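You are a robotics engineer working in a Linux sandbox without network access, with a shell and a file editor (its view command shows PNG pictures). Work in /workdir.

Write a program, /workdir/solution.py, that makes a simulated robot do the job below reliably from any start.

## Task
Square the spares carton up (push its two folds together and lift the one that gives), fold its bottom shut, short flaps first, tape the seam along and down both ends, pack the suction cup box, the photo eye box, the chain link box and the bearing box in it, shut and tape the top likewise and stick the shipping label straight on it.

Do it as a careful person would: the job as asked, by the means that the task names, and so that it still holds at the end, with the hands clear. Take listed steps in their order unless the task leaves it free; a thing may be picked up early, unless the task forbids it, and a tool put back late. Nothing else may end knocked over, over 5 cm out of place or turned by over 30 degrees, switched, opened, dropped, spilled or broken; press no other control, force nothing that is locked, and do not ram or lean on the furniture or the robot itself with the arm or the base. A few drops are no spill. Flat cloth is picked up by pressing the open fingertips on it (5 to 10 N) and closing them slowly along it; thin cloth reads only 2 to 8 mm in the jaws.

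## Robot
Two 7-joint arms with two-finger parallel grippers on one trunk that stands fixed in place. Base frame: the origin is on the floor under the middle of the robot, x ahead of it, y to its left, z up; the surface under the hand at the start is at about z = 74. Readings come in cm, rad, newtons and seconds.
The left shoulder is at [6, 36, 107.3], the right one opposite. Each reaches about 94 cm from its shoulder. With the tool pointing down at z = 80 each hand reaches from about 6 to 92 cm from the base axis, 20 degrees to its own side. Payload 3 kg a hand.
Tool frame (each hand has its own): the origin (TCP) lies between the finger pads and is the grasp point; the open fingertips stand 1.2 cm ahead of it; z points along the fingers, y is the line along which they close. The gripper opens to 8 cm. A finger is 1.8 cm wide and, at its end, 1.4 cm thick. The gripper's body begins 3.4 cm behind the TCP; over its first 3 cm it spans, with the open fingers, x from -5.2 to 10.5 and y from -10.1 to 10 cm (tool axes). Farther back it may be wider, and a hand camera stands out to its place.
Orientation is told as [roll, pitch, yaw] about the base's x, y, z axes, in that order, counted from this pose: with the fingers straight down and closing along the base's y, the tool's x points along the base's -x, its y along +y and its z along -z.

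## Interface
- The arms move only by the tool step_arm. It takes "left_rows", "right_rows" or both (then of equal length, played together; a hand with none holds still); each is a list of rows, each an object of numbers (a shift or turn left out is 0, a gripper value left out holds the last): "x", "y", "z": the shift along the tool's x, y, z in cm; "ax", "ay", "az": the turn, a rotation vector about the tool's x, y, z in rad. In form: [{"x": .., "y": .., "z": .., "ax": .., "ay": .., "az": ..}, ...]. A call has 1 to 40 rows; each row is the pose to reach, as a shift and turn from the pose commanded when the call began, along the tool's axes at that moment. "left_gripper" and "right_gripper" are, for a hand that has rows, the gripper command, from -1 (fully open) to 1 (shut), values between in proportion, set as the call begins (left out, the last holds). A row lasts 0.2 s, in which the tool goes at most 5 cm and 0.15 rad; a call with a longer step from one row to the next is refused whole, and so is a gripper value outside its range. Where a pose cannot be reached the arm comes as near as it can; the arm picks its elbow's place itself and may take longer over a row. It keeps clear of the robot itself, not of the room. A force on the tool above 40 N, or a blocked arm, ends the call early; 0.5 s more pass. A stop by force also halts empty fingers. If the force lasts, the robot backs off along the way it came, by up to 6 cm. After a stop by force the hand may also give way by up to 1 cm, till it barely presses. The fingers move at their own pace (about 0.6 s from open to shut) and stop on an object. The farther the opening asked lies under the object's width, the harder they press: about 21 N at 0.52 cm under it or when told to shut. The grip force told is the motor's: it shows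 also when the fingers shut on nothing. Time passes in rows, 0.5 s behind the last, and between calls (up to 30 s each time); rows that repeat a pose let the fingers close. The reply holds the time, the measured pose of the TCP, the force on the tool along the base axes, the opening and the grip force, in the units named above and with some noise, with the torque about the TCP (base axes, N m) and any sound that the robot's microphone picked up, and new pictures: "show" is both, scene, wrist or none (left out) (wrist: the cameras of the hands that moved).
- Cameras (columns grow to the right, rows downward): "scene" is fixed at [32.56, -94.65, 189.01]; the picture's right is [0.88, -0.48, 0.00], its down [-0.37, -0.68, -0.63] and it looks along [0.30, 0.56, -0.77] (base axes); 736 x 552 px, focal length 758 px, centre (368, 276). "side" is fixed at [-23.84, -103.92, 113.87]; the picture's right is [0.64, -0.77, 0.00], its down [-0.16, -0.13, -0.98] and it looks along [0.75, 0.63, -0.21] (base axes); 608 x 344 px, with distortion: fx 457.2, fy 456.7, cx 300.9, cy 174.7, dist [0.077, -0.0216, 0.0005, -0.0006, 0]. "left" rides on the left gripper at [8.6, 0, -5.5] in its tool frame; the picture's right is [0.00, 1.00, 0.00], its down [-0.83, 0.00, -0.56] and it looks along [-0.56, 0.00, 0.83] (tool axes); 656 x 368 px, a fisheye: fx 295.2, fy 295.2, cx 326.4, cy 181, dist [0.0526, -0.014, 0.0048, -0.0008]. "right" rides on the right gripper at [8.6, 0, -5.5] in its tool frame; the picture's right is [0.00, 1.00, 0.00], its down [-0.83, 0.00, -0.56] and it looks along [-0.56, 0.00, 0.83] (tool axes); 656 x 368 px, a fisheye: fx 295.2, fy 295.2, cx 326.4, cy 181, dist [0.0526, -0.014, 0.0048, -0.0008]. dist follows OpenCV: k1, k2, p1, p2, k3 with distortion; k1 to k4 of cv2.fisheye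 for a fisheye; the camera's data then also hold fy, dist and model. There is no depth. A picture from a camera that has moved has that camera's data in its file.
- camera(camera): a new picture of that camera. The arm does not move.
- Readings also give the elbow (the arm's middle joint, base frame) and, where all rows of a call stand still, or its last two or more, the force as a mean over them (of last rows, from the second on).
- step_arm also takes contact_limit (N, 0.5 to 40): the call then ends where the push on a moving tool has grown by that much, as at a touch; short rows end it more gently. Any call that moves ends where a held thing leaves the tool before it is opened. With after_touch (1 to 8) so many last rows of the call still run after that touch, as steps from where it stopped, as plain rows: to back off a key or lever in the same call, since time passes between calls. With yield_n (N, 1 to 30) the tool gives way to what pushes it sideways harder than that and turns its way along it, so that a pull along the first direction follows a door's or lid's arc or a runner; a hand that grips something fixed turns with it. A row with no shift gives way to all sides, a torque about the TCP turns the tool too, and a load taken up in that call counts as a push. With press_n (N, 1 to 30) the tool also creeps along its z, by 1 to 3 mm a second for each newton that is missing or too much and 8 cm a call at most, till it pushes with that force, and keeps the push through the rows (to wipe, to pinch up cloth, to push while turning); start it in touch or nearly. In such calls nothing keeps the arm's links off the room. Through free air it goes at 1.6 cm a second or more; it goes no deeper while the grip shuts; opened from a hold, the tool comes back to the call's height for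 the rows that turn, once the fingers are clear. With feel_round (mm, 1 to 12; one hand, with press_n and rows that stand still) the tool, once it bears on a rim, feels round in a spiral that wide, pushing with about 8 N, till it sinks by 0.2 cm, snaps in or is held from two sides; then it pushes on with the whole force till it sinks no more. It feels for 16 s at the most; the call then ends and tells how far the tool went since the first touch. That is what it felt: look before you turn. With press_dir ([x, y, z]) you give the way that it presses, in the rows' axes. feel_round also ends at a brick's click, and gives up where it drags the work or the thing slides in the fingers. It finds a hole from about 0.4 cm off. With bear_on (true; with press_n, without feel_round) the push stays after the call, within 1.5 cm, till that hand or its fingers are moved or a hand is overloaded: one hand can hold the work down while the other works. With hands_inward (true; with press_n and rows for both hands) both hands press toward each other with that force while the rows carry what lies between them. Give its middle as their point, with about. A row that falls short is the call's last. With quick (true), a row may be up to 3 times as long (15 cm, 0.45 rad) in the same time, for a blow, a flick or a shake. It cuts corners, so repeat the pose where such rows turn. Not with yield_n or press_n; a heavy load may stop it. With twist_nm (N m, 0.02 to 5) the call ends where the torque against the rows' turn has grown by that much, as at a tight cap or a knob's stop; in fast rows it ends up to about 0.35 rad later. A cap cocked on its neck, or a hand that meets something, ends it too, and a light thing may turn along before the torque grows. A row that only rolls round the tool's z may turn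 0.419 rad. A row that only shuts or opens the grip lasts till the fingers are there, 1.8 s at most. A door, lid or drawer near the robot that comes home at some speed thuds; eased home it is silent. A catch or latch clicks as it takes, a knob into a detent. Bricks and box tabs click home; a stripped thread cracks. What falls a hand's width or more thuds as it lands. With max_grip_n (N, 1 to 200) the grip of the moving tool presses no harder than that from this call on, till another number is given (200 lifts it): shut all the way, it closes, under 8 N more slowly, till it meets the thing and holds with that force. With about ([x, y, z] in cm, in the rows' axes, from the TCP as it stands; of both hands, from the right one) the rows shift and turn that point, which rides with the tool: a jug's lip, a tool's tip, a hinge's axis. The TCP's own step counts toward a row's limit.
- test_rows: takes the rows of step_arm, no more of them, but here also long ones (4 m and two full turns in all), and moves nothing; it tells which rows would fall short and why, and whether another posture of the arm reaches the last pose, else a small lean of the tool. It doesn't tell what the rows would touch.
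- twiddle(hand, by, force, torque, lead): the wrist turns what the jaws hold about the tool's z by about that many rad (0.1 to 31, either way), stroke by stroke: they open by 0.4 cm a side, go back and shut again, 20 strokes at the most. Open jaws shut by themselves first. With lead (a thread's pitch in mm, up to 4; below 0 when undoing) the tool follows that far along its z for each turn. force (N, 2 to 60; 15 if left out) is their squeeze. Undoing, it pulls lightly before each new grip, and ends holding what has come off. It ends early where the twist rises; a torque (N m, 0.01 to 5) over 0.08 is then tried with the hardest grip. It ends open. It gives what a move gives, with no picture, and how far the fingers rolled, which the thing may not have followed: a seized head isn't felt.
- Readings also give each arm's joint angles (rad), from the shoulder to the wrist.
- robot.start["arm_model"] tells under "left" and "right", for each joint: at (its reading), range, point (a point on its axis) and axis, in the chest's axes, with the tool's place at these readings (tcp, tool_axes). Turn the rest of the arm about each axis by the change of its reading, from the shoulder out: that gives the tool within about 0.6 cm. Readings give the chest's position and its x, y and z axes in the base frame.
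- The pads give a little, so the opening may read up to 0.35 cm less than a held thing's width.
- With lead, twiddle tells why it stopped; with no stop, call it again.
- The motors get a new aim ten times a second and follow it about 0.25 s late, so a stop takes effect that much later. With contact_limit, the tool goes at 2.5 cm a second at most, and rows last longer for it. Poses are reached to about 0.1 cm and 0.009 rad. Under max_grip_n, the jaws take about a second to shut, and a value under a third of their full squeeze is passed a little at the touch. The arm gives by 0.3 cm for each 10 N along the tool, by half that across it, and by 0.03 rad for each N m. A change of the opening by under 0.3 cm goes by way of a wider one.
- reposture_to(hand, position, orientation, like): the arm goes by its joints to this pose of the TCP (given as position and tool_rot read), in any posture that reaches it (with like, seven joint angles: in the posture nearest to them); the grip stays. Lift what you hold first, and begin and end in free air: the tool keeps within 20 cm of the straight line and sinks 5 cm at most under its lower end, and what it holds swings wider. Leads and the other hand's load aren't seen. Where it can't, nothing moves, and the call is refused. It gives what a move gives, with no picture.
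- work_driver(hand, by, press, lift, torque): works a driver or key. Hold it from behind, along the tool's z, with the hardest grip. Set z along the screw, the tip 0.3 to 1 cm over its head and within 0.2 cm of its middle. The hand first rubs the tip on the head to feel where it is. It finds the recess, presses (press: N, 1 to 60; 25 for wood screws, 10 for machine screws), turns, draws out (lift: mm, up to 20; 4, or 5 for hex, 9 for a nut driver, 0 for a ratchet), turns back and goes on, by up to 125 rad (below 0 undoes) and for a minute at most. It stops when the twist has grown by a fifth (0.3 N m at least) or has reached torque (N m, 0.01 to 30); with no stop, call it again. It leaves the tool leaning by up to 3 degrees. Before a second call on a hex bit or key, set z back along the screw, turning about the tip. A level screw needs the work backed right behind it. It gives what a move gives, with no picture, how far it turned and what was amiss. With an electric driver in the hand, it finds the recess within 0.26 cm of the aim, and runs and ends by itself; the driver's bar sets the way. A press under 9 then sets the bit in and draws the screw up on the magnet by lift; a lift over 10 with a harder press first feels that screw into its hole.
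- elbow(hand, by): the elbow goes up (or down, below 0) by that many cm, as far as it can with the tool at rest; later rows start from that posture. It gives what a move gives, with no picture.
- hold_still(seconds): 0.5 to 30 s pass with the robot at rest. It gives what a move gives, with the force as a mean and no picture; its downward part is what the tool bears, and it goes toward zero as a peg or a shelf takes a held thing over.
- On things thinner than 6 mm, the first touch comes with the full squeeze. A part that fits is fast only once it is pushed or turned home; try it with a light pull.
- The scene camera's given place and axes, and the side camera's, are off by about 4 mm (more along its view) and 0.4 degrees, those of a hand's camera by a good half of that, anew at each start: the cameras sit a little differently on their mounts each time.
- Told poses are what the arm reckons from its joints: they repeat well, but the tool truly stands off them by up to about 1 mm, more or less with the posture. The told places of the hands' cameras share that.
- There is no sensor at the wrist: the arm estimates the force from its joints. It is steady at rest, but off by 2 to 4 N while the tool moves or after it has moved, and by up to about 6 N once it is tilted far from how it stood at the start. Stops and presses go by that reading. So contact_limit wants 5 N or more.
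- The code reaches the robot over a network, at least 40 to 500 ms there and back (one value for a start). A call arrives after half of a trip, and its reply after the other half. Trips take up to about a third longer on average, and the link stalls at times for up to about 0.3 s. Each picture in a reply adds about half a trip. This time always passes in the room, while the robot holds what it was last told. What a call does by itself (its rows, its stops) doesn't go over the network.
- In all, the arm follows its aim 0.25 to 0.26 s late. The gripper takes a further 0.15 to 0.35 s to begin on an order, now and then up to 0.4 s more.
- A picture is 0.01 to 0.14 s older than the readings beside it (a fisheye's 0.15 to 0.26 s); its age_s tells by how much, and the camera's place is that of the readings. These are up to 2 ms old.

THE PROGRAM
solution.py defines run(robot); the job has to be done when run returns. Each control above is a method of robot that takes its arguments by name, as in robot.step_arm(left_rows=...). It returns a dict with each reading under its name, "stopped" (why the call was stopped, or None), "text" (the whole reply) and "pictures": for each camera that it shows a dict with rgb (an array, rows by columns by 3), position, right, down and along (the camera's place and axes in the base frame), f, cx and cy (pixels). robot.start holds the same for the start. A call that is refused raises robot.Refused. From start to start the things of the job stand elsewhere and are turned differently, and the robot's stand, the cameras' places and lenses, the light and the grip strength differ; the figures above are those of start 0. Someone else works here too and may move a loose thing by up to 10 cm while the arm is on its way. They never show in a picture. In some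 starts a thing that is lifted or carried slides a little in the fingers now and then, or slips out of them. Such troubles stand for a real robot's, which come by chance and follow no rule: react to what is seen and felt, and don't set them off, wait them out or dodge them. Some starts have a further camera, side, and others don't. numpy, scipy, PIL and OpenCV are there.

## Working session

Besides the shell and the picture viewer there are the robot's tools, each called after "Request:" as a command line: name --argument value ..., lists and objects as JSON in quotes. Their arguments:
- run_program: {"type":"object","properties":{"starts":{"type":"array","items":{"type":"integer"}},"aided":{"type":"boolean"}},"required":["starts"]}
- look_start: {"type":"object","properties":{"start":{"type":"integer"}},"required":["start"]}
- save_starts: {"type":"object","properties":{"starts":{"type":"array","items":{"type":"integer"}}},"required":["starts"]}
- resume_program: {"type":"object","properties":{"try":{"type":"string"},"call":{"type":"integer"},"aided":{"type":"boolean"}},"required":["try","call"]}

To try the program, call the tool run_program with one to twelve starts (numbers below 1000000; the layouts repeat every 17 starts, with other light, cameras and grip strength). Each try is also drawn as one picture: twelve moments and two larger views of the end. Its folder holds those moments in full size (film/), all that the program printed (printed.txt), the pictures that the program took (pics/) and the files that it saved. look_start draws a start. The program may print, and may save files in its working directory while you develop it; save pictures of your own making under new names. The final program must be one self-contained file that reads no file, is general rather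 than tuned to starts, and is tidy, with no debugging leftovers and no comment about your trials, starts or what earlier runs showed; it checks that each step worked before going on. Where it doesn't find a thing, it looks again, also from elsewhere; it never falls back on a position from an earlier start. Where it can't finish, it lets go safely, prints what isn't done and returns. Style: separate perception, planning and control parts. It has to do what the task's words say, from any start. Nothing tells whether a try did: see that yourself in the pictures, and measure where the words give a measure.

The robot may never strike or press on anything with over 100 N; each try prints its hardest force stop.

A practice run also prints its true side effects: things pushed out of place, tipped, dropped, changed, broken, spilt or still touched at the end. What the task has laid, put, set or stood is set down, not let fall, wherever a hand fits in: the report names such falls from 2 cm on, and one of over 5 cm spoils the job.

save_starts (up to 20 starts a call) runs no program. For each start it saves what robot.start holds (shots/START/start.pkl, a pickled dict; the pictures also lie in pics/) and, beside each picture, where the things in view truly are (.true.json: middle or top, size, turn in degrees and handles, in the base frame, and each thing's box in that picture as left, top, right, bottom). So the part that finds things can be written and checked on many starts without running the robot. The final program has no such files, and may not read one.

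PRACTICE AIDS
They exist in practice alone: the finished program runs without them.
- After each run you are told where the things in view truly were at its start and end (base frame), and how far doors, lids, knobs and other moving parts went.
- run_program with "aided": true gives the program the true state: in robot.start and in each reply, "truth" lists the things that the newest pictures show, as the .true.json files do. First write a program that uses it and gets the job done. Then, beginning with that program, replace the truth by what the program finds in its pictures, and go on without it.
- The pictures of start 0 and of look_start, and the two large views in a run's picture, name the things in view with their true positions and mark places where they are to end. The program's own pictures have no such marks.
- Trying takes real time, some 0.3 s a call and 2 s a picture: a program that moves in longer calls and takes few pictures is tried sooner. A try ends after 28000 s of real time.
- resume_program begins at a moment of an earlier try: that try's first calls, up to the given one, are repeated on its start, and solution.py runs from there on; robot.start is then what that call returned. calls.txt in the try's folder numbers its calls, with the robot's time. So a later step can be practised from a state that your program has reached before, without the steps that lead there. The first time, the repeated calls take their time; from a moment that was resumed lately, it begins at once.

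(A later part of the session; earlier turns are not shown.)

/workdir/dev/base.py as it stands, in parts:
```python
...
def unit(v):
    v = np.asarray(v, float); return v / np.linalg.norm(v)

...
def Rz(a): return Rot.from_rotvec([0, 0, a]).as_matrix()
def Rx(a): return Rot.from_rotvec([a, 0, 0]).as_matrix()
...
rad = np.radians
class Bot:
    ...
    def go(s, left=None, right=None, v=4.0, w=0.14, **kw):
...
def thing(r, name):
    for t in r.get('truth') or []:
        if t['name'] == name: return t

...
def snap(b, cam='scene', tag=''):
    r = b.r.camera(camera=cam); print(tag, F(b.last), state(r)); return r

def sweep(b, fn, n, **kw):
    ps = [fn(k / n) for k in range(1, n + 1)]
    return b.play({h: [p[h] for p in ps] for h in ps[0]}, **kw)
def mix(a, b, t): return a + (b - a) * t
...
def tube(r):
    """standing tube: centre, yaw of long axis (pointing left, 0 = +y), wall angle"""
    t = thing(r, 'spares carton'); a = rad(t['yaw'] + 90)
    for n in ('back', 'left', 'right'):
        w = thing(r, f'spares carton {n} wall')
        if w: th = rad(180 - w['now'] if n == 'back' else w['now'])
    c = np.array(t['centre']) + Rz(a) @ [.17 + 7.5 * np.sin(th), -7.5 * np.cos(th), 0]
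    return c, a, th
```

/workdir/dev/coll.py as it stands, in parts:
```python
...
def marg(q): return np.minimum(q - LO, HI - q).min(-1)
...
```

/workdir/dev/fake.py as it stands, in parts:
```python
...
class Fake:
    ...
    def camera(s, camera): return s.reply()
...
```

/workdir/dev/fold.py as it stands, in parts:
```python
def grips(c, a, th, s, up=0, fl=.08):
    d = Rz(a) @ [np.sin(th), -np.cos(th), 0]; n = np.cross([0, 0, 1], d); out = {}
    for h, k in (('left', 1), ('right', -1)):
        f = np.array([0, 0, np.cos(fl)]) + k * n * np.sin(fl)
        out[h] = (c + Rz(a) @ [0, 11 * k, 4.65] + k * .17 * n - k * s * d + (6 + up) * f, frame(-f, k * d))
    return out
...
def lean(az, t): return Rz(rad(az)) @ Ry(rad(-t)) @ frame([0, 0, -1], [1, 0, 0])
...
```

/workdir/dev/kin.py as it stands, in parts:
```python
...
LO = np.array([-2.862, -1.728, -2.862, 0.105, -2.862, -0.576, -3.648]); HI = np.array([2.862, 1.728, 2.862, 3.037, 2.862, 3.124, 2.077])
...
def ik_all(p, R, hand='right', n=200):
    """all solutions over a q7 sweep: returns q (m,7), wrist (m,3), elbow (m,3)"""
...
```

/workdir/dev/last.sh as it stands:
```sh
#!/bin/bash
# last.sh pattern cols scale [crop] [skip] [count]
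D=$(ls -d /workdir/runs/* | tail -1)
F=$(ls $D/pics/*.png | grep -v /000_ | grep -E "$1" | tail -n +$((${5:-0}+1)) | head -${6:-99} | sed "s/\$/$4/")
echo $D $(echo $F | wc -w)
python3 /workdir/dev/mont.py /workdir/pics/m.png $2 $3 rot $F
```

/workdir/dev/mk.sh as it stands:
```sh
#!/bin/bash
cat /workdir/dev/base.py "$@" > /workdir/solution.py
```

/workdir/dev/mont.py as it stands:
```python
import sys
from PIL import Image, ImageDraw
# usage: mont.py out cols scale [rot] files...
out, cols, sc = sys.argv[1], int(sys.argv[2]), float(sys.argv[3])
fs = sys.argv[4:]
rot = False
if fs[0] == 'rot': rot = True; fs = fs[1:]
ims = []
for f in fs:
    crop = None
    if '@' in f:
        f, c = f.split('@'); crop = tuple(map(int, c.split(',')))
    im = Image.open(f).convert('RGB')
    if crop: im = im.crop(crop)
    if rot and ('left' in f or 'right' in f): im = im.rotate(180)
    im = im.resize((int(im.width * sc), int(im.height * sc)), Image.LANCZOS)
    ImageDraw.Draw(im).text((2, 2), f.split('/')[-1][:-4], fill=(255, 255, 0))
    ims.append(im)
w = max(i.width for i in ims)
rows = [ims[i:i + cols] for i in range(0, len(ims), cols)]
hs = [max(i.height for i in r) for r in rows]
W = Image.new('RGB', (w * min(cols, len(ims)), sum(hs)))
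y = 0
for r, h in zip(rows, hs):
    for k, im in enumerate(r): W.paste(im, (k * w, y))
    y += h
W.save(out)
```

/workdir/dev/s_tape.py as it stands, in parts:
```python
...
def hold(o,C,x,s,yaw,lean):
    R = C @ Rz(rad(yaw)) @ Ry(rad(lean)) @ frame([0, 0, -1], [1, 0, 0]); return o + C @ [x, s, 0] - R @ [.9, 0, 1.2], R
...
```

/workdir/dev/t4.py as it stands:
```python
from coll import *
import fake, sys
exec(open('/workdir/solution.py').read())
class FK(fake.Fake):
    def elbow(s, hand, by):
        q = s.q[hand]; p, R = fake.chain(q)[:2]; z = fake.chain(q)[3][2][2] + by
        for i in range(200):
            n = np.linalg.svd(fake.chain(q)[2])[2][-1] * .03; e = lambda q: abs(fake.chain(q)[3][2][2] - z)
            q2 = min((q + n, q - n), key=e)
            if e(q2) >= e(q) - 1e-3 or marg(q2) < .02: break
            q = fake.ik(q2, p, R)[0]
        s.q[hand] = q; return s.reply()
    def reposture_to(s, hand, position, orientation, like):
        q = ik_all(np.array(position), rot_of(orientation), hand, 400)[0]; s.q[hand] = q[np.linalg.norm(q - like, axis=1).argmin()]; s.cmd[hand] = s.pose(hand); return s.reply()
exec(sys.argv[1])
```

View /workdir/start0/pics/000_scene.png

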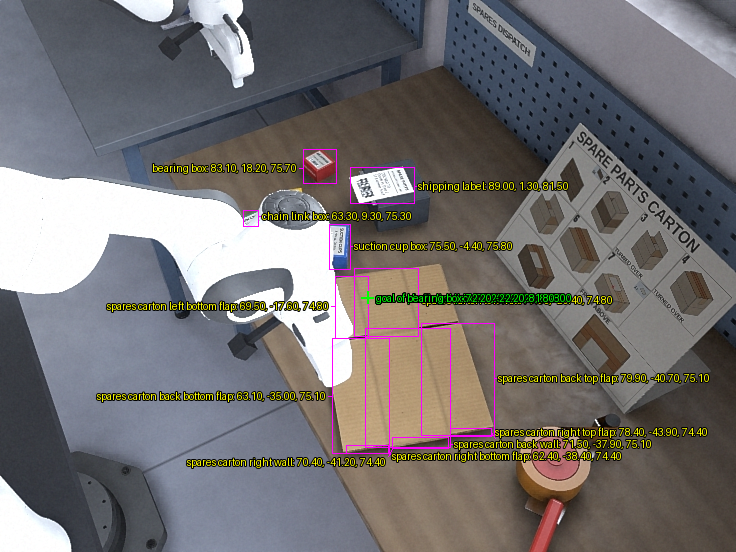

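```bash
cd /workdir/dev; cat > t6.py <<'E'
from coll import *
exec(open('fold.py').read())
def best2(h,p,R):
    q,W,E=ik_all(p,R,h,300)
    if not len(q): return None
    lo=LO.copy(); lo[3]=.467
    m=np.minimum(q-lo,HI-q).min(1); m[E[:,2]<100]-=5
    return m.max(), q[m.argmax()]
for h in ('left','right'):
  for c in ((66,-15),(64,-12),(64,-8),(62,-10),(66,-5),(68,-3)):
    o=[]
    for a in (40,50,57,65):
        C=Rz(rad(a)); ms=[]
        for s,z,rho in ((2,78.5,18),(-2,78.5,-18),(0,78,0),(2,98,18),(-2,98,-18)):
            r=best2(h,np.r_[c,0]+C@[-2.7,s,z],C@Rx(rad(rho))@lean(180,20)); ms.append(-1 if r is None else r[0])
        o.append(f"a{a}:"+' '.join(f'{m:.2f}' for m in ms))
    print(h,c,' | '.join(o))
E
python3 t6.py
```

```text
left (66, -15) a40:-1.00 0.60 0.24 -1.00 0.71 | a50:-1.00 0.62 0.37 -1.00 0.76 | a57:-1.00 0.62 0.44 -1.00 0.77 | a65:-1.00 0.63 0.49 -1.00 0.77
left (64, -12) a40:-1.00 0.73 0.64 -1.00 0.94 | a50:0.22 0.74 0.67 -1.00 0.96 | a57:0.34 0.74 0.68 0.25 0.96 | a65:0.43 0.74 0.67 0.37 0.88
left (64, -8) a40:0.47 0.81 0.74 0.38 1.06 | a50:0.55 0.81 0.76 0.49 1.07 | a57:0.59 0.81 0.77 0.54 1.05 | a65:0.61 0.81 0.76 0.57 0.97
left (62, -10) a40:0.53 0.82 0.75 0.45 1.08 | a50:0.60 0.82 0.77 0.54 1.09 | a57:0.63 0.82 0.78 0.58 1.03 | a65:0.61 0.82 0.76 0.61 0.94
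left (66, -5) a40:0.47 0.81 0.74 0.37 1.06 | a50:0.54 0.81 0.76 0.47 1.08 | a57:0.59 0.82 0.77 0.53 1.07 | a65:0.62 0.82 0.77 0.57 1.00
left (68, -3) a40:0.37 0.79 0.71 0.23 1.02 | a50:0.46 0.80 0.73 0.37 1.05 | a57:0.52 0.80 0.74 0.46 1.05 | a65:0.57 0.80 0.75 0.52 1.01
right (66, -15) a40:0.91 0.97 0.95 1.04 1.22 | a50:0.90 0.98 0.96 1.02 1.27 | a57:0.90 0.99 0.96 1.01 1.28 | a65:0.90 1.00 0.97 1.01 1.26
right (64, -12) a40:0.94 0.98 0.97 1.09 1.24 | a50:0.93 1.00 0.97 1.07 1.28 | a57:0.92 1.01 0.98 1.06 1.27 | a65:0.92 1.02 0.99 1.06 1.25
right (64, -8) a40:0.89 0.94 0.92 1.01 1.15 | a50:0.88 0.95 0.93 0.98 1.20 | a57:0.88 0.96 0.93 0.97 1.24 | a65:0.87 0.98 0.94 0.96 1.28
right (62, -10) a40:0.97 1.00 0.99 1.15 1.28 | a50:0.96 1.02 1.00 1.13 1.27 | a57:0.95 1.03 1.00 1.12 1.25 | a65:0.95 1.04 1.01 1.11 1.22
right (66, -5) a40:0.80 0.84 0.83 0.83 0.97 | a50:0.78 0.86 0.84 0.79 1.03 | a57:0.78 0.88 0.84 0.77 1.08 | a65:0.77 0.89 0.85 0.76 1.12
right (68, -3) a40:0.69 0.75 0.74 0.62 0.79 | a50:0.65 0.78 0.74 0.57 0.86 | a57:0.63 0.80 0.75 0.54 0.92 | a65:0.62 0.81 0.76 0.52 0.97
```

```bash
cd /workdir/dev
cat > e.py <<'E'
BOX = {'chain': ([61.4, 20.9], 42, 2.6), 'photo': ([76.2, 8.7], 68, 3.0), 'suction': ([63.1, 12.6], 5, 3.6), 'bearing': ([90.1, -10.8], 54, 3.4)}
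def run(robot):
    b = Bot(robot); c0 = np.array([66.2, -15.05, 79.25]); A = rad(57); C = Rz(A); TH = 20; Q9 = rad(90); c1 = np.array([65.5, -6.5, 79.25])
    b.go(**grips(c0, A, Q9, 0, 10), left_gripper=-.2, right_gripper=-.2); b.go(**grips(c0, A, Q9, 0, 0), v=2); b.hold('both', 3, left_gripper=1, right_gripper=1)
    sweep(b, lambda t: grips(mix(c0, c1, t) + [0, 0, min(.6, 6 * t, 6 - 6 * t)], A, Q9, 0), 10)
    b.hold('both', 2, left_gripper=.3, right_gripper=.3); b.go(**grips(c1, A, Q9, 0, 12), v=3); b.go(right=(np.array([60, -55, 108.]), b.cmd['right'][1]))
    b.go(left=(np.array([60, 22, 105.]), lean(180, 10)))
    t = thing(robot.camera(camera='scene'), 'spares carton inside'); print(t); c = np.r_[t['top'][:2], 0]
    def P(n, s, z, rho, th=TH): return c + C @ [n, s, z], C @ Rx(rad(rho)) @ lean(180, th)
    def rep(tag):
        r = robot.camera(camera='left'); t = thing(r, 'spares carton inside')
        print(tag, b.last['left_force'], t and ('carton', (C.T @ (t['top'] - c)).round(2)[:2], t['yaw']), [(x['name'][:4], (C.T @ (x['centre'] - c)).round(1).tolist(), x['yaw'], x['tilt']) for x in r['truth'] if x['name'].endswith('box') and np.linalg.norm((x['centre'] - c)[:2]) < 13])
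    def pick(h, n, az, th=TH):
        p = np.r_[BOX[n][0], 74 + BOX[n][2] - .1]; R = lean(az, th)
        b.go(**{h: (p + [0, 0, 22], R), h + '_gripper': -.8}); b.go(**{h: (p + [0, 0, 4], R)}); b.go(**{h: (p, R)}, v=1); b.hold(h, 3, **{h + '_gripper': 1}); r = b.go(**{h: (p + [0, 0, 21], R)}, v=2); print(r[h + '_finger_gap'], r[h + '_force'])
    for n, az, k in (('chain', 222, 1), ('photo', 248, -1)):
        pick('left', n, az)
        b.go(left=P(-2.7, 1.9 * k, 98, 18 * k), v=3); b.go(left=P(-2.7, 1.9 * k, 84, 18 * k), v=2); rep('in')
        b.go(left=P(-2.7, 1.9 * k, 78.5, 18 * k), v=1); rep('down')
        b.hold('left', 3, left_gripper=-.45); b.go(left=P(-2.7, 1.9 * k, 82.5, 18 * k), v=1); rep('free')
        b.go(left=P(-2.7, -.9 * k, 81.5, -6 * k), left_gripper=1); b.go(left=P(-2.7, -.9 * k, 78.1, -6 * k), v=1); rep('beside')
        b.go(left=P(-2.7, .2 * k, 77.9, 0), v=.3)
        for g in (.5, 0, -.5, -1): b.hold('left', 1, left_gripper=g)
        rep('pushed'); b.hold('left', 1, left_gripper=-.5); b.go(left=P(-2.7, 0, 98, 0), v=2)
    pick('left', 'suction', 185)
    b.go(left=P(-2.7, 0, 98, 0), v=3); b.go(left=P(-2.7, 0, 84, 0), v=2); b.go(left=P(-2.7, 0, 78, 0), v=1); b.hold('left', 3, left_gripper=-.5); rep('suction')
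    for i in range(2):
        b.go(left=P(-5, 0, 78.4, 0), v=1); b.hold('left', 3, left_gripper=1); b.go(left=P(-2.7, 0, 78.5, 0), v=.6); b.hold('left', 2, left_gripper=-.5); rep('shift')
    b.go(left=P(-2.7, 0, 100, 0), v=2, show='wrist'); b.go(left=(np.array([55, 25, 105.]), b.cmd['left'][1])); snap(b)
E
bash mk.sh fold.py gun.py e.py; grep -n "joint" ../runs/038_start11/printed.txt | tail -2; python3 t4.py "snap=lambda b,tag=0:0; F=lambda r:''; thing=lambda r,n: dict(top=np.array([65.5,-6.5,74]),yaw=0); run(FK([.3,.8,0,1.3,0,1,-.5],[-.3,.3,0,1.8,0,1,-1.5]))" 2>&1 | grep '\[.*:' | head -20
```

```text
{'top': array([65.5, -6.5, 74. ]), 'yaw': 0}
```

Request:
resume_program --try "038_start11" --call 199 --aided true

```text
start 11: the program crashed; ended at 452 s after 9 calls; force stops 0; side effects: none; picture: runs/039_start11/film.png
truly, at the start (base frame, cm): spares carton middle [65.8, -13.3, 74.2], turned -81.0 degrees; suction cup box middle [63.2, 10.0, 75.8], turned 8.0 degrees; spares carton inside top [61.4, -14.0, 81.8], turned -81.0 degrees; photo eye box middle [76.2, 8.7, 75.5], turned 68.0 degrees; chain link box middle [61.4, 20.9, 75.3], turned 42.0 degrees; bearing box middle [90.1, -10.8, 75.7], turned 54.0 degrees; shipping label middle [88.7, 12.9, 81.5], turned -115.0 degrees; spares carton back bottom flap middle [59.4, -29.5, 75.1], turned to 0.0 degrees (shut 90.0, open 0.0); spares carton right bottom flap middle [60.3, -32.9, 74.4], turned to -0.0 degrees (shut 90.0, open 0.0); spares carton back wall middle [68.1, -28.1, 75.1], turned to 178.0 degrees (shut 90.0, open 0.0); spares carton right wall middle [68.7, -31.5, 74.4], turned to 2.0 degrees (shut 90.0, open 0.0); spares carton front bottom flap middle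 [57.0, -14.6, 74.2], turned to 0.0 degrees (shut 90.0, open 0.0); spares carton back top flap middle [76.9, -26.7, 75.1], turned to 0.0 degrees (shut 90.0, open 0.0); spares carton right top flap middle [77.1, -30.2, 74.4], turned to -0.0 degrees (shut 90.0, open 0.0); spares carton left bottom flap middle [56.9, -11.1, 74.8], turned to 0.0 degrees (shut 90.0, open 0.0); spares carton left wall middle [65.2, -9.8, 74.8], turned to 2.0 degrees (shut 90.0, open 0.0)
truly, at the end (base frame, cm): spares carton middle [69.6, 0.0, 79.3], turned -33.0 degrees; suction cup box middle [63.1, 12.6, 75.8], turned 5.0 degrees; photo eye box middle [76.2, 8.7, 75.5], turned 68.0 degrees; chain link box middle [61.4, 20.9, 75.3], turned 42.0 degrees; bearing box middle [90.1, -10.8, 75.7], turned 54.0 degrees; shipping label middle [88.7, 12.9, 81.5], turned -115.0 degrees; spares carton left top flap middle [56.0, -0.3, 87.7], turned to -0.8 degrees (shut 90.0, open 0.0); spares carton front top flap middle [69.6, 0.0, 88.1], turned to -0.2 degrees (shut 90.0, open 0.0); spares carton left wall middle [56.1, -0.3, 79.2], turned to 89.9 degrees (shut 90.0, open 0.0); spares carton left bottom flap middle [59.3, -2.4, 74.6], turned to 89.8 degrees (shut 90.0, open 0.0); spares carton front bottom flap middle [67.6, -3.2, 74.2], turned to 90.1 degrees (shut 90.0, open 0.0); spares carton right top flap middle [74.9, -12.5, 87.7], turned to -1.0 degrees (shut 90.0, open 0.0); red tape gun middle [86.6, -56.1, 76.9], turned 4.0 degrees; spares carton back top flap middle [59.3, -16.0, 85.2], turned to -76.2 degrees (shut 90.0, open 0.0); label feeder middle [91.0, 11.8, 77.7], turned -115.0 degrees; spares carton back wall middle [61.3, -12.9, 79.2], turned to 90.1 degrees (shut 90.0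, open 0.0)
truly, parts that move: spares carton back bottom flap turns from 90 (shut) to 0 (open) degrees: 0 at the start, 0 to 90.1 on the way, 90 at the end; spares carton right bottom flap turns from 90 (shut) to 0 (open) degrees: -0 at the start, -0 to -0 on the way, -0 at the end; spares carton back wall turns from 90 (shut) to 0 (open) degrees: 178 at the start, 90.1 to 178 on the way, 90.1 at the end; spares carton right wall turns from 90 (shut) to 0 (open) degrees: 2 at the start, 2 to 89.9 on the way, 89.9 at the end; spares carton front bottom flap turns from 90 (shut) to 0 (open) degrees: 0 at the start, 0 to 90.2 on the way, 90.1 at the end; spares carton back top flap turns from 90 (shut) to 0 (open) degrees: 0 at the start, -136.2 to 0.7 on the way, -76.2 at the end; spares carton right top flap turns from 90 (shut) to 0 (open) degrees: -0 at the start, -4.8 to 0.6 on the way, -1 at the end; spares carton left bottom flap turns from 90 (shut) to 0 (open) degrees: 0 at the start, 0 to 89.9 on the way, 89.8 at the end
None
Traceback (most recent call last):
  File "solution.py", line 261, in run
    t = thing(robot.camera(camera='scene'), 'spares carton inside'); print(t); c = np.r_[t['top'][:2], 0]
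                                                                                         ~^^^^^^^
TypeError: 'NoneType' object is not subscriptable
```

```bash
cd /workdir/dev; tail -2 ../runs/039_start11/calls.txt; python3 - <<'E'
s=open('e.py').read()
i=s.index("    b.go(**grips(c0"); j=s.index("    def P(")
s=s[:i]+"    c = np.array([65.42, -6.43, 0])\n"+s[j:]
s=s.replace("t = thing(r, 'spares carton inside')","t = thing(r, 'spares carton')").replace("(C.T @ (t['top'] - c)).round(2)[:2]","(C.T @ (t['centre'] - c) - [7.67, 0, 0]).round(1)[:2].tolist()")
open('e.py','w').write(s)
E
bash mk.sh fold.py gun.py e.py
```

```text
207 452.1 s step_arm
208 452.1 s camera
```

Request:
resume_program --try "039_start11" --call 207 --aided true

```text
start 11: the program ran to its end; ended at 475 s after 17 calls; force stops 0; side effects: spares carton front top is still touched; picture: runs/040_start11/film.png
truly, at the start (base frame, cm): spares carton middle [65.8, -13.3, 74.2], turned -81.0 degrees; suction cup box middle [63.2, 10.0, 75.8], turned 8.0 degrees; spares carton inside top [61.4, -14.0, 81.8], turned -81.0 degrees; photo eye box middle [76.2, 8.7, 75.5], turned 68.0 degrees; chain link box middle [61.4, 20.9, 75.3], turned 42.0 degrees; bearing box middle [90.1, -10.8, 75.7], turned 54.0 degrees; shipping label middle [88.7, 12.9, 81.5], turned -115.0 degrees; spares carton back bottom flap middle [59.4, -29.5, 75.1], turned to 0.0 degrees (shut 90.0, open 0.0); spares carton right bottom flap middle [60.3, -32.9, 74.4], turned to -0.0 degrees (shut 90.0, open 0.0); spares carton back wall middle [68.1, -28.1, 75.1], turned to 178.0 degrees (shut 90.0, open 0.0); spares carton right wall middle [68.7, -31.5, 74.4], turned to 2.0 degrees (shut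 90.0, open 0.0); spares carton front bottom flap middle [57.0, -14.6, 74.2], turned to 0.0 degrees (shut 90.0, open 0.0); spares carton back top flap middle [76.9, -26.7, 75.1], turned to 0.0 degrees (shut 90.0, open 0.0); spares carton right top flap middle [77.1, -30.2, 74.4], turned to -0.0 degrees (shut 90.0, open 0.0); spares carton left bottom flap middle [56.9, -11.1, 74.8], turned to 0.0 degrees (shut 90.0, open 0.0); spares carton left wall middle [65.2, -9.8, 74.8], turned to 2.0 degrees (shut 90.0, open 0.0)
truly, at the end (base frame, cm): spares carton middle [69.9, -0.1, 79.2], turned -33.0 degrees; suction cup box middle [63.1, 12.6, 75.8], turned 5.0 degrees; spares carton inside top [65.7, -6.5, 74.8], turned -33.0 degrees; chain link box middle [62.0, -7.4, 75.9], turned 57.0 degrees; bearing box middle [90.1, -10.8, 75.7], turned 54.0 degrees; shipping label middle [88.7, 12.9, 81.5], turned -115.0 degrees; spares carton back bottom flap middle [63.6, -9.8, 74.2], turned to 89.9 degrees (shut 90.0, open 0.0); spares carton back wall middle [61.5, -13.0, 79.3], turned to 90.1 degrees (shut 90.0, open 0.0); spares carton front bottom flap middle [67.9, -3.3, 74.2], turned to 90.1 degrees (shut 90.0, open 0.0); spares carton right bottom flap middle [71.9, -10.6, 74.6], turned to 89.8 degrees (shut 90.0, open 0.0); spares carton left bottom flap middle [59.6, -2.5, 74.6], turned to 89.8 degrees (shut 90.0, open 0.0); spares carton right wall middle [75.1, -12.7, 79.3], turned to 89.9 degrees (shut 90.0, open 0.0); spares carton back top flap middle [59.5, -16.1, 85.3], turned to -76.0 degrees (shut 90.0, open 0.0); spares carton left wall middle [56.4, -0.4, 79.2], turned to 89.9 degrees (shut 90.0, open 0.0); spares carton right top flap middle [75.2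, -12.7, 87.7], turned to -1.0 degrees (shut 90.0, open 0.0); spares carton front top flap middle [69.9, -0.2, 88.1], turned to 1.2 degrees (shut 90.0, open 0.0)
truly, parts that move: spares carton back bottom flap turns from 90 (shut) to 0 (open) degrees: 0 at the start, 0 to 90 on the way, 89.9 at the end; spares carton right bottom flap turns from 90 (shut) to 0 (open) degrees: -0 at the start, -0 to 89.8 on the way, 89.8 at the end; spares carton back wall turns from 90 (shut) to 0 (open) degrees: 178 at the start, 90.1 to 178 on the way, 90.1 at the end; spares carton right wall turns from 90 (shut) to 0 (open) degrees: 2 at the start, 2 to 89.9 on the way, 89.9 at the end; spares carton front bottom flap turns from 90 (shut) to 0 (open) degrees: 0 at the start, 0 to 90.1 on the way, 90.1 at the end; spares carton back top flap turns from 90 (shut) to 0 (open) degrees: 0 at the start, -76.2 to 0 on the way, -76 at the end; spares carton right top flap turns from 90 (shut) to 0 (open) degrees: -0 at the start, -4.8 to -0 on the way, -1 at the end; spares carton left bottom flap turns from 90 (shut) to 0 (open) degrees: 0 at the start, 0 to 89.8 on the way, 89.8 at the end
4.47 [1.0, 1.7, -3.6]
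in [0.4, 2.4, -2.5] ('carton', [-0.0, -0.0], -33.0) [('chai', [-2.8, 2.4, 82.8], 57.0, 18)]
down [0.1, 0.5, -1.7] ('carton', [0.1, -0.1], -33.0) [('chai', [-2.8, 2.3, 77.3], 57.0, 18)]
free [0.0, 0.3, -2.3] ('carton', [0.1, -0.1], -33.0) [('chai', [-2.7, 2.6, 75.9], 57.0, 7)]
474.4 STOPPED stopped in row 4 (left hand): the arm was blocked (hand on something outside); the commanded pose is now the m
C[69.9, -0.1, 79.2] y-33 t90 fb=90 ft=1 kb=90 kt=-76 kw=90 lb=90 lw=90 rb=90 rt=-1 rw=90
```

```bash
cd /workdir; bash dev/last.sh "left|scene" 2 1.0
```

```text
/workdir/runs/040_start11 4
```

View /workdir/pics/m.png

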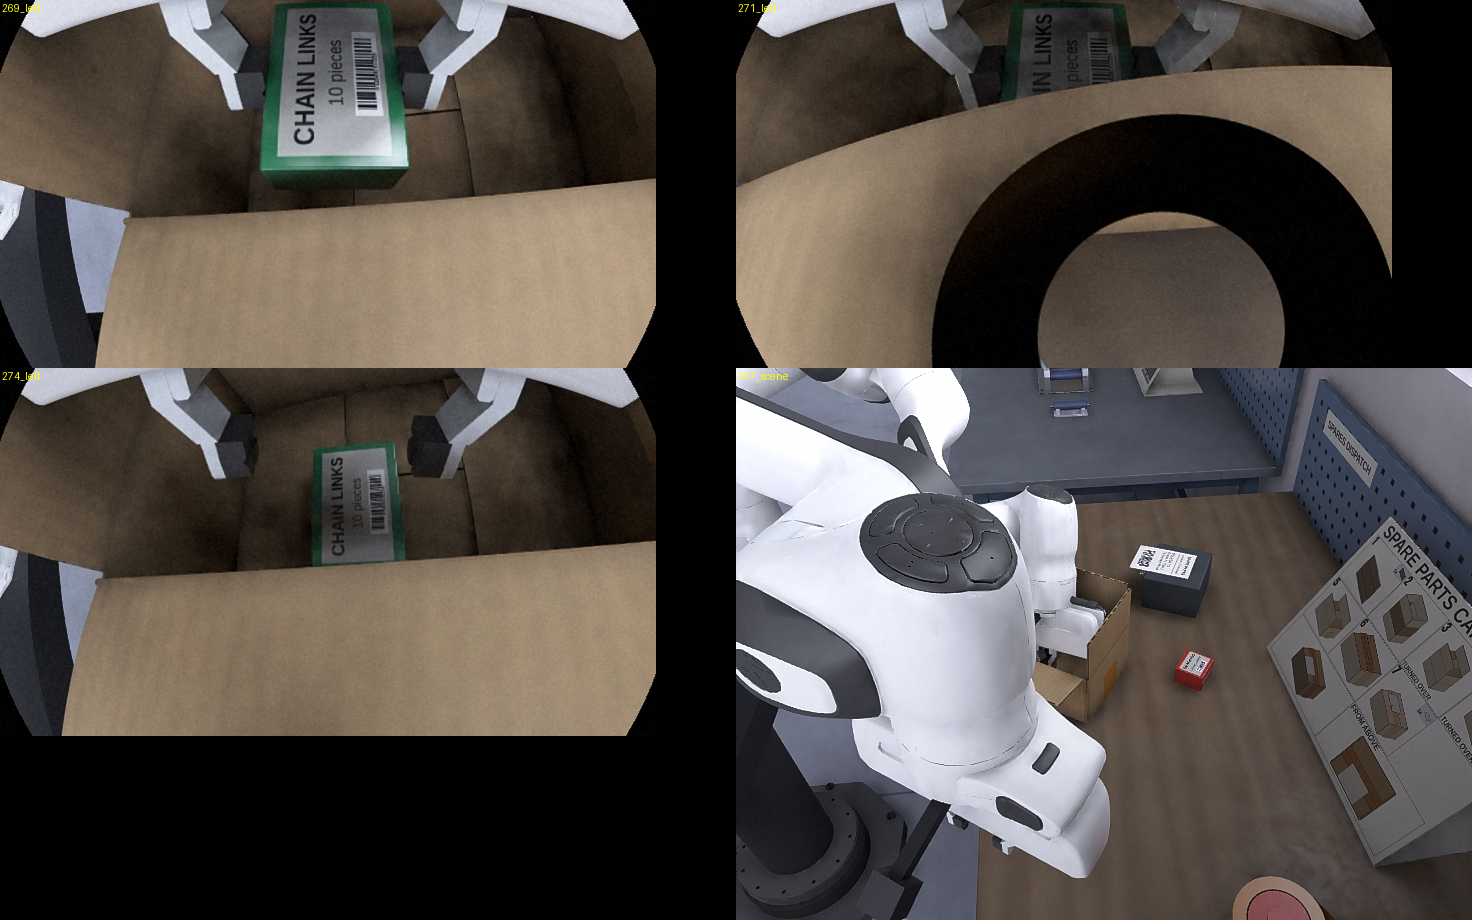

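```bash
cd /workdir/dev
grep -n "" ../runs/040_start11/calls.txt | tail -8; cat > e.py <<'E'
BOX = {'chain': ([61.4, 20.9], 42, 2.6), 'photo': ([76.2, 8.7], 68, 3.0), 'suction': ([63.1, 12.6], 5, 3.6), 'bearing': ([90.1, -10.8], 54, 3.4)}
def run(robot):
    b = Bot(robot); A = rad(57); C = Rz(A); TH = 18
    c = np.array([65.56, -6.4, 0])
    def P(n, s, z, rho, th=TH): return c + C @ [n, s, z], C @ Rx(rad(rho)) @ lean(180, th)
    def rep(tag):
        r = robot.camera(camera='left'); t = thing(r, 'spares carton')
        print(tag, b.last['left_force'], t and ('carton', (C.T @ (t['centre'] - c) - [7.67, 0, 0]).round(1)[:2].tolist(), t['yaw']), [(x['name'][:4], (C.T @ (x['centre'] - c)).round(1).tolist(), x['yaw'], x['tilt']) for x in r['truth'] if x['name'].endswith('box') and np.linalg.norm((x['centre'] - c)[:2]) < 13])
    def pick(h, n, az, off=0, th=TH):
        p = np.r_[BOX[n][0], 74 + BOX[n][2] - .1] + Rz(rad(az)) @ [off, 0, 0]; R = lean(az, th)
        b.go(**{h: (p + [0, 0, 22], R), h + '_gripper': -.8}); b.go(**{h: (p + [0, 0, 4], R)}); b.go(**{h: (p, R)}, v=1); b.hold(h, 3, **{h + '_gripper': 1}); r = b.go(**{h: (p + [0, 0, 21], R)}, v=2); print(r[h + '_finger_gap'], r[h + '_force'])
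    for n, az, k in (('chain', 222, 1), ('photo', 248, -1)):
        if k < 0:
            pick('left', n, az, .6)
            b.go(left=P(-2.9, 1.9 * k, 98, 18 * k), v=3); b.go(left=P(-2.9, 1.9 * k, 84, 18 * k), v=2)
            b.go(left=P(-2.9, 1.9 * k, 78.7, 18 * k), v=1); rep('down')
            b.hold('left', 3, left_gripper=-.45); b.go(left=P(-2.9, 1.9 * k, 82.5, 18 * k), v=1); rep('free')
        b.go(left=P(-3.1, -1.1 * k, 81.5, -9 * k), left_gripper=1); b.go(left=P(-3.1, -1.1 * k, 78.2, -9 * k), v=1); rep('beside')
        b.go(left=P(-3.1, .2 * k, 77.9, 0), v=.3)
        for g in (.5, 0, -.5, -1): b.hold('left', 1, left_gripper=g)
        rep('pushed'); b.hold('left', 1, left_gripper=-.5); b.go(left=P(-2.9, 0, 98, 0), v=2)
    pick('left', 'suction', 185, 2)
    b.go(left=P(-2.9, 0, 98, 0), v=3); b.go(left=P(-2.9, 0, 84, 0), v=2); b.go(left=P(-2.9, 0, 78.2, 0), v=1); b.hold('left', 3, left_gripper=-.5); rep('suction')
    b.go(left=P(-3.5, 0, 81, 0), v=1); b.go(left=P(-6.1, 0, 81, 0, 8), v=1, left_gripper=1); b.go(left=P(-6.1, 0, 79, 0, 14), v=1); rep('front')
    b.go(left=P(-2.1, 0, 78.7, 0, 13), v=.5); rep('shift')
    b.go(left=P(-2.9, 0, 100, 0), v=2, show='wrist'); b.go(left=(np.array([55, 25, 105.]), b.cmd['left'][1])); snap(b)
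E
bash mk.sh fold.py gun.py e.py
```

```text
217:217 468.0 s camera
218:218 469.4 s step_arm
219:219 470.8 s step_arm
220:220 470.9 s camera
221:221 472.6 s step_arm
222:222 474.4 s step_arm
223:223 474.5 s camera
224:224 474.6 s camera
```

```bash
cd /workdir/dev; sed -i 's/P(-6.1, 0, 81, 0, 8)/P(-6.0, 0, 81, 0)/; s/P(-6.1, 0, 79, 0, 14)/P(-6.0, 0, 78.8, 0)/' e.py; bash mk.sh fold.py gun.py e.py
```

```text
(no output)
```

Request:
resume_program --try "040_start11" --call 219 --aided true

```text
start 11: the program ran to its end; ended at 500 s after 21 calls; force stops 0; side effects: spares eye is still touched; spares carton left top is still touched; spares carton right top is still touched; picture: runs/041_start11/film.png
truly, at the start (base frame, cm): spares carton middle [65.8, -13.3, 74.2], turned -81.0 degrees; suction cup box middle [63.2, 10.0, 75.8], turned 8.0 degrees; spares carton inside top [61.4, -14.0, 81.8], turned -81.0 degrees; photo eye box middle [76.2, 8.7, 75.5], turned 68.0 degrees; chain link box middle [61.4, 20.9, 75.3], turned 42.0 degrees; bearing box middle [90.1, -10.8, 75.7], turned 54.0 degrees; shipping label middle [88.7, 12.9, 81.5], turned -115.0 degrees; spares carton back bottom flap middle [59.4, -29.5, 75.1], turned to 0.0 degrees (shut 90.0, open 0.0); spares carton right bottom flap middle [60.3, -32.9, 74.4], turned to -0.0 degrees (shut 90.0, open 0.0); spares carton back wall middle [68.1, -28.1, 75.1], turned to 178.0 degrees (shut 90.0, open 0.0); spares carton right wall middle [68.7, -31.5, 74.4], turned to 2.0 degrees (shut 90.0, open 0.0); spares carton front bottom flap middle [57.0, -14.6, 74.2], turned to 0.0 degrees (shut 90.0, open 0.0); spares carton back top flap middle [76.9, -26.7, 75.1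], turned to 0.0 degrees (shut 90.0, open 0.0); spares carton right top flap middle [77.1, -30.2, 74.4], turned to -0.0 degrees (shut 90.0, open 0.0); spares carton left bottom flap middle [56.9, -11.1, 74.8], turned to 0.0 degrees (shut 90.0, open 0.0); spares carton left wall middle [65.2, -9.8, 74.8], turned to 2.0 degrees (shut 90.0, open 0.0)
truly, at the end (base frame, cm): spares carton middle [69.1, 0.4, 79.2], turned -34.0 degrees; photo eye box middle [67.0, -9.9, 79.4], turned 56.0 degrees; bearing box middle [90.1, -10.8, 75.7], turned 54.0 degrees; shipping label middle [88.7, 12.9, 81.5], turned -115.0 degrees; spares carton back wall middle [60.6, -12.4, 79.2], turned to 90.1 degrees (shut 90.0, open 0.0); spares carton right bottom flap middle [71.0, -10.1, 74.6], turned to 89.7 degrees (shut 90.0, open 0.0); spares carton right wall middle [74.2, -12.2, 79.2], turned to 89.9 degrees (shut 90.0, open 0.0); spares carton front bottom flap middle [67.0, -2.8, 74.2], turned to 90.0 degrees (shut 90.0, open 0.0); spares carton back top flap middle [58.6, -15.5, 85.3], turned to -75.9 degrees (shut 90.0, open 0.0); spares carton right top flap middle [74.6, -12.4, 87.7], turned to -7.1 degrees (shut 90.0, open 0.0); spares carton left bottom flap middle [58.7, -1.9, 74.5], turned to 89.7 degrees (shut 90.0, open 0.0); spares carton front top flap middle [69.2, 0.5, 88.1], turned to -1.4 degrees (shut 90.0, open 0.0); spares carton left wall middle [55.5, 0.2, 79.2], turned to 89.9 degrees (shut 90.0, open 0.0); spares carton left top flap middle [55.7, 0.1, 87.7], turned to 2.1 degrees (shut 90.0, open 0.0); label feeder middle [91.0, 11.8, 77.7], turned -115.0 degrees; red tape gun middle [86.6, -56.1, 76.9], turned 4.0 degrees
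truly, parts that move: spares carton back bottom flap turns from 90 (shut) to 0 (open) degrees: 0 at the start, 0 to 90 on the way, 90 at the end; spares carton right bottom flap turns from 90 (shut) to 0 (open) degrees: -0 at the start, -0 to 89.8 on the way, 89.7 at the end; spares carton back wall turns from 90 (shut) to 0 (open) degrees: 178 at the start, 90.1 to 178 on the way, 90.1 at the end; spares carton right wall turns from 90 (shut) to 0 (open) degrees: 2 at the start, 2 to 89.9 on the way, 89.9 at the end; spares carton front bottom flap turns from 90 (shut) to 0 (open) degrees: 0 at the start, 0 to 90.1 on the way, 90 at the end; spares carton back top flap turns from 90 (shut) to 0 (open) degrees: 0 at the start, -76.2 to 0 on the way, -75.9 at the end; spares carton right top flap turns from 90 (shut) to 0 (open) degrees: -0 at the start, -7.1 to -0 on the way, -7.1 at the end; spares carton left bottom flap turns from 90 (shut) to 0 (open) degrees: 0 at the start, 0 to 89.8 on the way, 89.7 at the end
beside [1.1, 1.3, -0.9] ('carton', [-0.0, 0.0], -33.0) [('chai', [-2.8, 2.7, 75.9], 57.0, 7)]
pushed [2.0, 0.3, -1.9] ('carton', [-0.0, 0.7], -34.0) [('chai', [-2.8, 7.9, 76.0], 57.0, 0)]
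4.37 [2.5, 2.4, -3.0]
499.7 STOPPED stopped in row 6 (left hand): the arm was blocked (hand on something outside); the commanded pose is now the m
C[69.1, 0.4, 79.2] y-34 t90 fb=90 ft=-1 kt=-76 kw=90 lb=90 lt=2 lw=90 rb=90 rt=-7 rw=90
```

```bash
cd /workdir/dev
cat > t6.py <<'E'
from coll import *
exec(open('fold.py').read())
c=np.array([65.5,-6.4,0])
for a in (57,40):
  C=Rz(rad(a))
  E_=np.vstack([np.linspace([-7.4,11.17,91.4],[7.4,11.17,91.4],30),np.linspace([-7.4,-11.17,91.4],[7.4,-11.17,91.4],30),np.linspace([7.67,-11,91.85],[7.67,11,91.85],40)])@C.T+c
  for s,z,rho in ((-1.9,78.7,-18),(0,77.9,0),(1.9,78.7,18),(-1.1,78.2,-9)):
    p,R=c+C@[-2.9,s,z],C@Rx(rad(rho))@lean(180,18)
    q,W,E=ik_all(p,R,'left',40)
    print(a,rho)
    for qi,w,e in zip(q,W,E):
        if e[2]<112 or marg(qi)<.3 or qi[1]<0: continue
        p7=p-20.7*R[:,2]; x6=unit(w-p7); ax=np.cross(R[:,2],x6)
        d=lambda A,B,r: np.linalg.norm(np.linspace(A,B,10)[:,None]-E_,axis=2).min()-r
        print(f"   az{np.degrees(np.arctan2(x6[1],x6[0]))%360:.0f} l6 {d(p7,w,5):.1f} l5 {d(w,w+9*ax,5.2):.1f} {d(w,w-9*ax,5.2):.1f}",qi.round(1),e.round(0))
E
python3 t6.py
```

```text
57 -18
   az183 l6 0.5 l5 -0.9 0.3 [ 0.8  0.9 -0.2  1.5  0.9  0.6  0.9] [ 28.  15. 120.]
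   az176 l6 0.0 l5 -1.3 -0.2 [0.6 0.9 0.1 1.5 0.6 0.5 1. ] [ 31.  19. 120.]
   az168 l6 -0.4 l5 -1.8 -0.6 [0.4 0.9 0.2 1.5 0.4 0.4 1.2] [ 32.  21. 120.]
   az160 l6 -0.8 l5 -2.6 -1.0 [0.3 1.  0.4 1.6 0.1 0.4 1.3] [ 34.  24. 119.]
   az152 l6 -1.2 l5 -3.1 -1.4 [ 0.2  1.   0.5  1.6 -0.1  0.4  1.5] [ 35.  26. 118.]
   az143 l6 -1.6 l5 -3.4 -1.8 [ 0.1  1.   0.6  1.5 -0.4  0.4  1.6] [ 36.  28. 117.]
57 0
   az176 l6 2.1 l5 -0.3 3.1 [ 1.1  1.2 -0.8  1.3  1.2  1.2  1. ] [ 25.  10. 114.]
   az167 l6 2.1 l5 -1.0 2.6 [ 0.8  1.  -0.3  1.3  0.7  0.9  1.2] [ 29.  15. 118.]
   az159 l6 2.1 l5 -1.0 2.1 [0.6 1.  0.1 1.4 0.4 0.8 1.3] [ 32.  19. 118.]
   az151 l6 1.8 l5 -1.0 1.6 [0.4 1.  0.3 1.4 0.1 0.8 1.5] [ 34.  23. 118.]
   az143 l6 1.5 l5 -1.0 1.3 [ 0.2  1.1  0.5  1.4 -0.2  0.8  1.6] [ 36.  26. 116.]
57 18
   az160 l6 2.0 l5 2.0 5.5 [ 0.9  1.2 -0.5  1.   0.8  1.5  1.3] [ 30.  15. 112.]
   az152 l6 2.0 l5 1.7 4.6 [ 0.6  1.1 -0.   1.   0.3  1.3  1.5] [ 33.  18. 114.]
   az143 l6 2.0 l5 1.4 3.7 [ 0.4  1.2  0.4  1.  -0.   1.3  1.6] [ 35.  22. 113.]
57 -9
   az183 l6 2.1 l5 -0.4 1.9 [ 1.2  1.2 -0.9  1.4  1.4  1.1  0.9] [ 23.   8. 113.]
   az175 l6 1.5 l5 -1.1 1.3 [ 0.8  1.  -0.3  1.4  0.8  0.8  1. ] [ 28.  15. 119.]
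   az167 l6 1.0 l5 -1.9 0.8 [0.6 0.9 0.  1.4 0.5 0.7 1.2] [ 31.  18. 119.]
   az159 l6 0.5 l5 -2.3 0.3 [0.4 0.9 0.2 1.5 0.2 0.6 1.3] [ 33.  21. 119.]
   az151 l6 0.1 l5 -2.3 -0.1 [ 0.3  1.   0.4  1.5 -0.   0.6  1.5] [ 34.  24. 118.]
   az143 l6 -0.3 l5 -2.2 -0.5 [ 0.1  1.1  0.6  1.5 -0.3  0.6  1.6] [ 36.  27. 117.]
40 -18
   az181 l6 1.8 l5 -0.2 1.6 [ 0.9  1.  -0.3  1.4  1.   0.8  0.6] [ 28.  15. 119.]
   az174 l6 1.1 l5 -0.6 0.9 [0.6 0.9 0.  1.5 0.6 0.6 0.8] [ 31.  19. 120.]
   az166 l6 0.5 l5 -0.9 0.3 [0.4 0.9 0.3 1.5 0.4 0.6 0.9] [ 33.  22. 120.]
   az159 l6 0.0 l5 -1.3 -0.2 [0.3 1.  0.4 1.5 0.1 0.5 1. ] [ 34.  25. 119.]
   az151 l6 -0.4 l5 -1.8 -0.6 [ 0.1  1.   0.6  1.5 -0.2  0.5  1.2] [ 36.  27. 118.]
   az143 l6 -0.8 l5 -2.6 -1.0 [ 0.   1.1  0.7  1.5 -0.4  0.6  1.3] [ 37.  30. 116.]
   az135 l6 -1.2 l5 -3.1 -1.4 [-0.1  1.2  0.9  1.5 -0.7  0.6  1.5] [ 38.  33. 113.]
40 0
   az167 l6 2.1 l5 0.6 3.8 [ 0.9  1.1 -0.4  1.3  0.8  1.1  0.9] [ 28.  14. 116.]
   az159 l6 2.1 l5 -0.3 3.1 [ 0.6  1.  -0.   1.3  0.4  1.   1. ] [ 31.  18. 118.]
   az150 l6 2.1 l5 -1.0 2.6 [0.4 1.  0.3 1.3 0.1 0.9 1.2] [ 34.  22. 117.]
   az142 l6 2.1 l5 -1.0 2.1 [ 0.2  1.1  0.5  1.3 -0.2  1.   1.3] [ 35.  25. 116.]
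   az134 l6 1.8 l5 -1.0 1.6 [ 0.1  1.2  0.8  1.3 -0.5  1.   1.5] [ 37.  28. 113.]
40 18
   az143 l6 2.0 l5 2.0 5.5 [0.5 1.2 0.2 0.9 0.  1.4 1.3] [ 34.  20. 112.]
40 -9
   az174 l6 2.1 l5 0.1 2.6 [ 0.9  1.  -0.4  1.4  0.9  1.   0.8] [ 27.  14. 118.]
   az166 l6 2.1 l5 -0.4 1.9 [ 0.7  1.  -0.1  1.4  0.6  0.8  0.9] [ 31.  18. 119.]
   az158 l6 1.5 l5 -1.1 1.3 [0.4 1.  0.2 1.4 0.3 0.8 1. ] [ 33.  21. 119.]
   az150 l6 1.0 l5 -1.9 0.8 [ 0.3  1.   0.4  1.4 -0.   0.7  1.2] [ 35.  24. 118.]
   az142 l6 0.5 l5 -2.3 0.3 [ 0.1  1.1  0.6  1.4 -0.3  0.8  1.3] [ 36.  27. 116.]
   az134 l6 0.1 l5 -2.3 -0.1 [-0.   1.2  0.9  1.4 -0.6  0.8  1.5] [ 38.  30. 113.]
```

```bash
cd /workdir/dev; tail -22 ../runs/041_start11/calls.txt | tr '\n' ';'; cat > e.py <<'E'
BOX = {'chain': ([61.4, 20.9], 42, 2.6), 'photo': ([76.2, 8.7], 68, 3.0), 'suction': ([63.1, 12.6], 5, 3.6), 'bearing': ([90.1, -10.8], 54, 3.4)}
def run(robot):
    b = Bot(robot); TH = 18; S = dict(C=Rz(rad(56.3)), c=np.array([64.97, -6.02, 0]))
    def P(n, s, z, rho, th=TH): return S['c'] + S['C'] @ [n, s, z], S['C'] @ Rx(rad(rho)) @ lean(180, th)
    def rep(tag, upd=False):
        r = robot.camera(camera='left'); t = thing(r, 'spares carton'); C, c = S['C'], S['c']
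        if t:
            C = Rz(rad(t['yaw'] + 90)); c = t['centre'] - C @ [7.67, 0, 0]; c[2] = 0
        print(tag, b.last['left_force'], t and ('carton', (C.T @ (c - S['c'])).round(1)[:2].tolist(), t['yaw']), [(x['name'][:4], (C.T @ (x['centre'] - c)).round(1).tolist(), x['yaw'], x['tilt']) for x in r['truth'] if x['name'].endswith('box') and np.linalg.norm((x['centre'] - c)[:2]) < 13])
        if upd: S.update(C=C, c=c)
    def pick(h, n, az, off=0, th=TH):
        p = np.r_[BOX[n][0], 74 + BOX[n][2] - .1] + Rz(rad(az)) @ [off, 0, 0]; R = lean(az, th)
        b.go(**{h: (p + [0, 0, 22], R), h + '_gripper': -.8}); b.go(**{h: (p + [0, 0, 4], R)}); b.go(**{h: (p, R)}, v=1); b.hold(h, 3, **{h + '_gripper': 1}); r = b.go(**{h: (p + [0, 0, 21], R)}, v=2); print(r[h + '_finger_gap'], r[h + '_force'])
    k = 1
    b.go(left=P(-2.9, 1.9 * k, 98, 18 * k), v=3); b.go(left=P(-2.9, 1.9 * k, 84, 18 * k), v=2)
    b.go(left=P(-2.9, 1.9 * k, 78.7, 18 * k), v=1); rep('down')
    b.hold('left', 3, left_gripper=-.35); b.go(left=P(-2.9, 1.9 * k, 82.5, 18 * k), v=1); rep('free')
    b.go(left=P(-3.1, -1.1 * k, 81.5, -7 * k), left_gripper=1); b.go(left=P(-3.1, -1.1 * k, 78.3, -7 * k), v=1); rep('beside')
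    b.go(left=P(-3.1, .1 * k, 78.1, 0), v=.3)
    b.hold('left', 1, left_gripper=.7)
    rep('pushed'); b.hold('left', 1, left_gripper=1); b.go(left=P(-2.9, 0, 98, 0), v=2); rep('out', True)
    pick('left', 'suction', 185, 2)
    b.go(left=P(-2.9, -.8, 98, -3), v=3); b.go(left=P(-2.9, -.8, 84, -3), v=2); b.go(left=P(-2.9, -.8, 79.4, -3), v=1); b.hold('left', 3, left_gripper=-.5); rep('suction')
    b.go(left=P(-3.5, -.6, 81, 0), v=1); b.go(left=P(-6.0, -.6, 81, -2), v=1, left_gripper=1); b.go(left=P(-6.0, -.6, 78.8, -2), v=1); rep('front')
    b.go(left=P(-2.1, -.6, 78.8, -2, 13), v=.5); rep('shift')
    b.go(left=P(-2.9, 0, 100, 0), v=2); rep('out', True); b.go(left=(np.array([55, 25, 105.]), b.cmd['left'][1]))
    b.go(right=(np.array([70, -45, 105.]), lean(-36, 30))); pick('right', 'bearing', -36, 0, 35)
    R = lean(-30, 35); b.go(right=(np.array([78, 9, 100.]), R)); b.go(right=(np.array([78, 9, 77.4]), R), v=1.5); b.hold('right', 3, right_gripper=-.8); b.go(right=(np.array([78, 9, 102.]), R)); b.go(right=(np.array([70, -50, 105.]), R))
    BOX['bearing'] = ([78, 9], 0, 3.4); pick('left', 'bearing', 240)
    b.go(left=P(-4.4, -.8, 98, -3), v=3); b.go(left=P(-4.4, -.8, 84, -3), v=2); b.go(left=P(-4.4, -.8, 79.4, -3), v=1); b.hold('left', 3, left_gripper=-.55); rep('bearing')
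    b.go(left=P(-2.9, 0, 100, 0), v=2); rep('out', True); b.go(left=(np.array([55, 25, 105.]), b.cmd['left'][1])); snap(b)
E
bash mk.sh fold.py gun.py e.py;  python3 t4.py "snap=lambda b,tag=0:0; F=lambda r:''; run(FK([.4,.8,0,1.3,0,1,1.5],[-.3,.3,0,1.8,0,1,-1.5]))" 2>&1 | grep '\[.*:' | head -20
```

```text
219 470.8 s step_arm;220 472.7 s step_arm;221 474.1 s step_arm;222 474.2 s camera;223 475.8 s step_arm;224 477.0 s step_arm;225 478.2 s step_arm;226 479.4 s step_arm;227 480.6 s step_arm;228 480.7 s camera;229 481.9 s step_arm;230 484.7 s step_arm;231 486.5 s step_arm;232 488.1 s step_arm;233 489.6 s step_arm;234 491.2 s step_arm;235 494.0 s step_arm;236 496.0 s step_arm;237 498.0 s step_arm;238 499.7 s step_arm;239 499.8 s camera;240 499.9 s camera;  [pick:266] d39 r m0.40(q4) w71.9 dq0.36 FAIL6.4
  [pick:266] d40 r m0.09(q2) w71.9 dq0.20 FAIL13.5
  [pick:266] d42 r m0.07(q2) w71.9 dq0.10 FAIL11.0
  [pick:266] d42 r m0.01(q2) w71.9 dq0.20 FAIL15.5
  [pick:266] d38 r m0.04(q2) w71.9 dq0.20 FAIL13.3
  [run:281] d17 r m0.37(q2) w71.9 dq0.14 FAIL1.5
  [run:281] d16 r m0.21(q2) w71.9 dq0.20 FAIL11.4
  [run:281] d21 r m0.06(q2) w71.9 dq0.14 FAIL8.4
  [run:281] d16 r m0.23(q2) w71.9 dq0.17 FAIL8.6
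  [pick:266] d60 l m0.76(q4) w70.5 dq0.31
```

```bash
cd /workdir/dev; python3 - <<'E'
s=open('e.py').read()
s=s[:s.index("    b.go(right=(np.array([70, -45")]+"    snap(b)\n"
open('e.py','w').write(s)
E
bash mk.sh fold.py gun.py e.py
```

```text
(no output)
```

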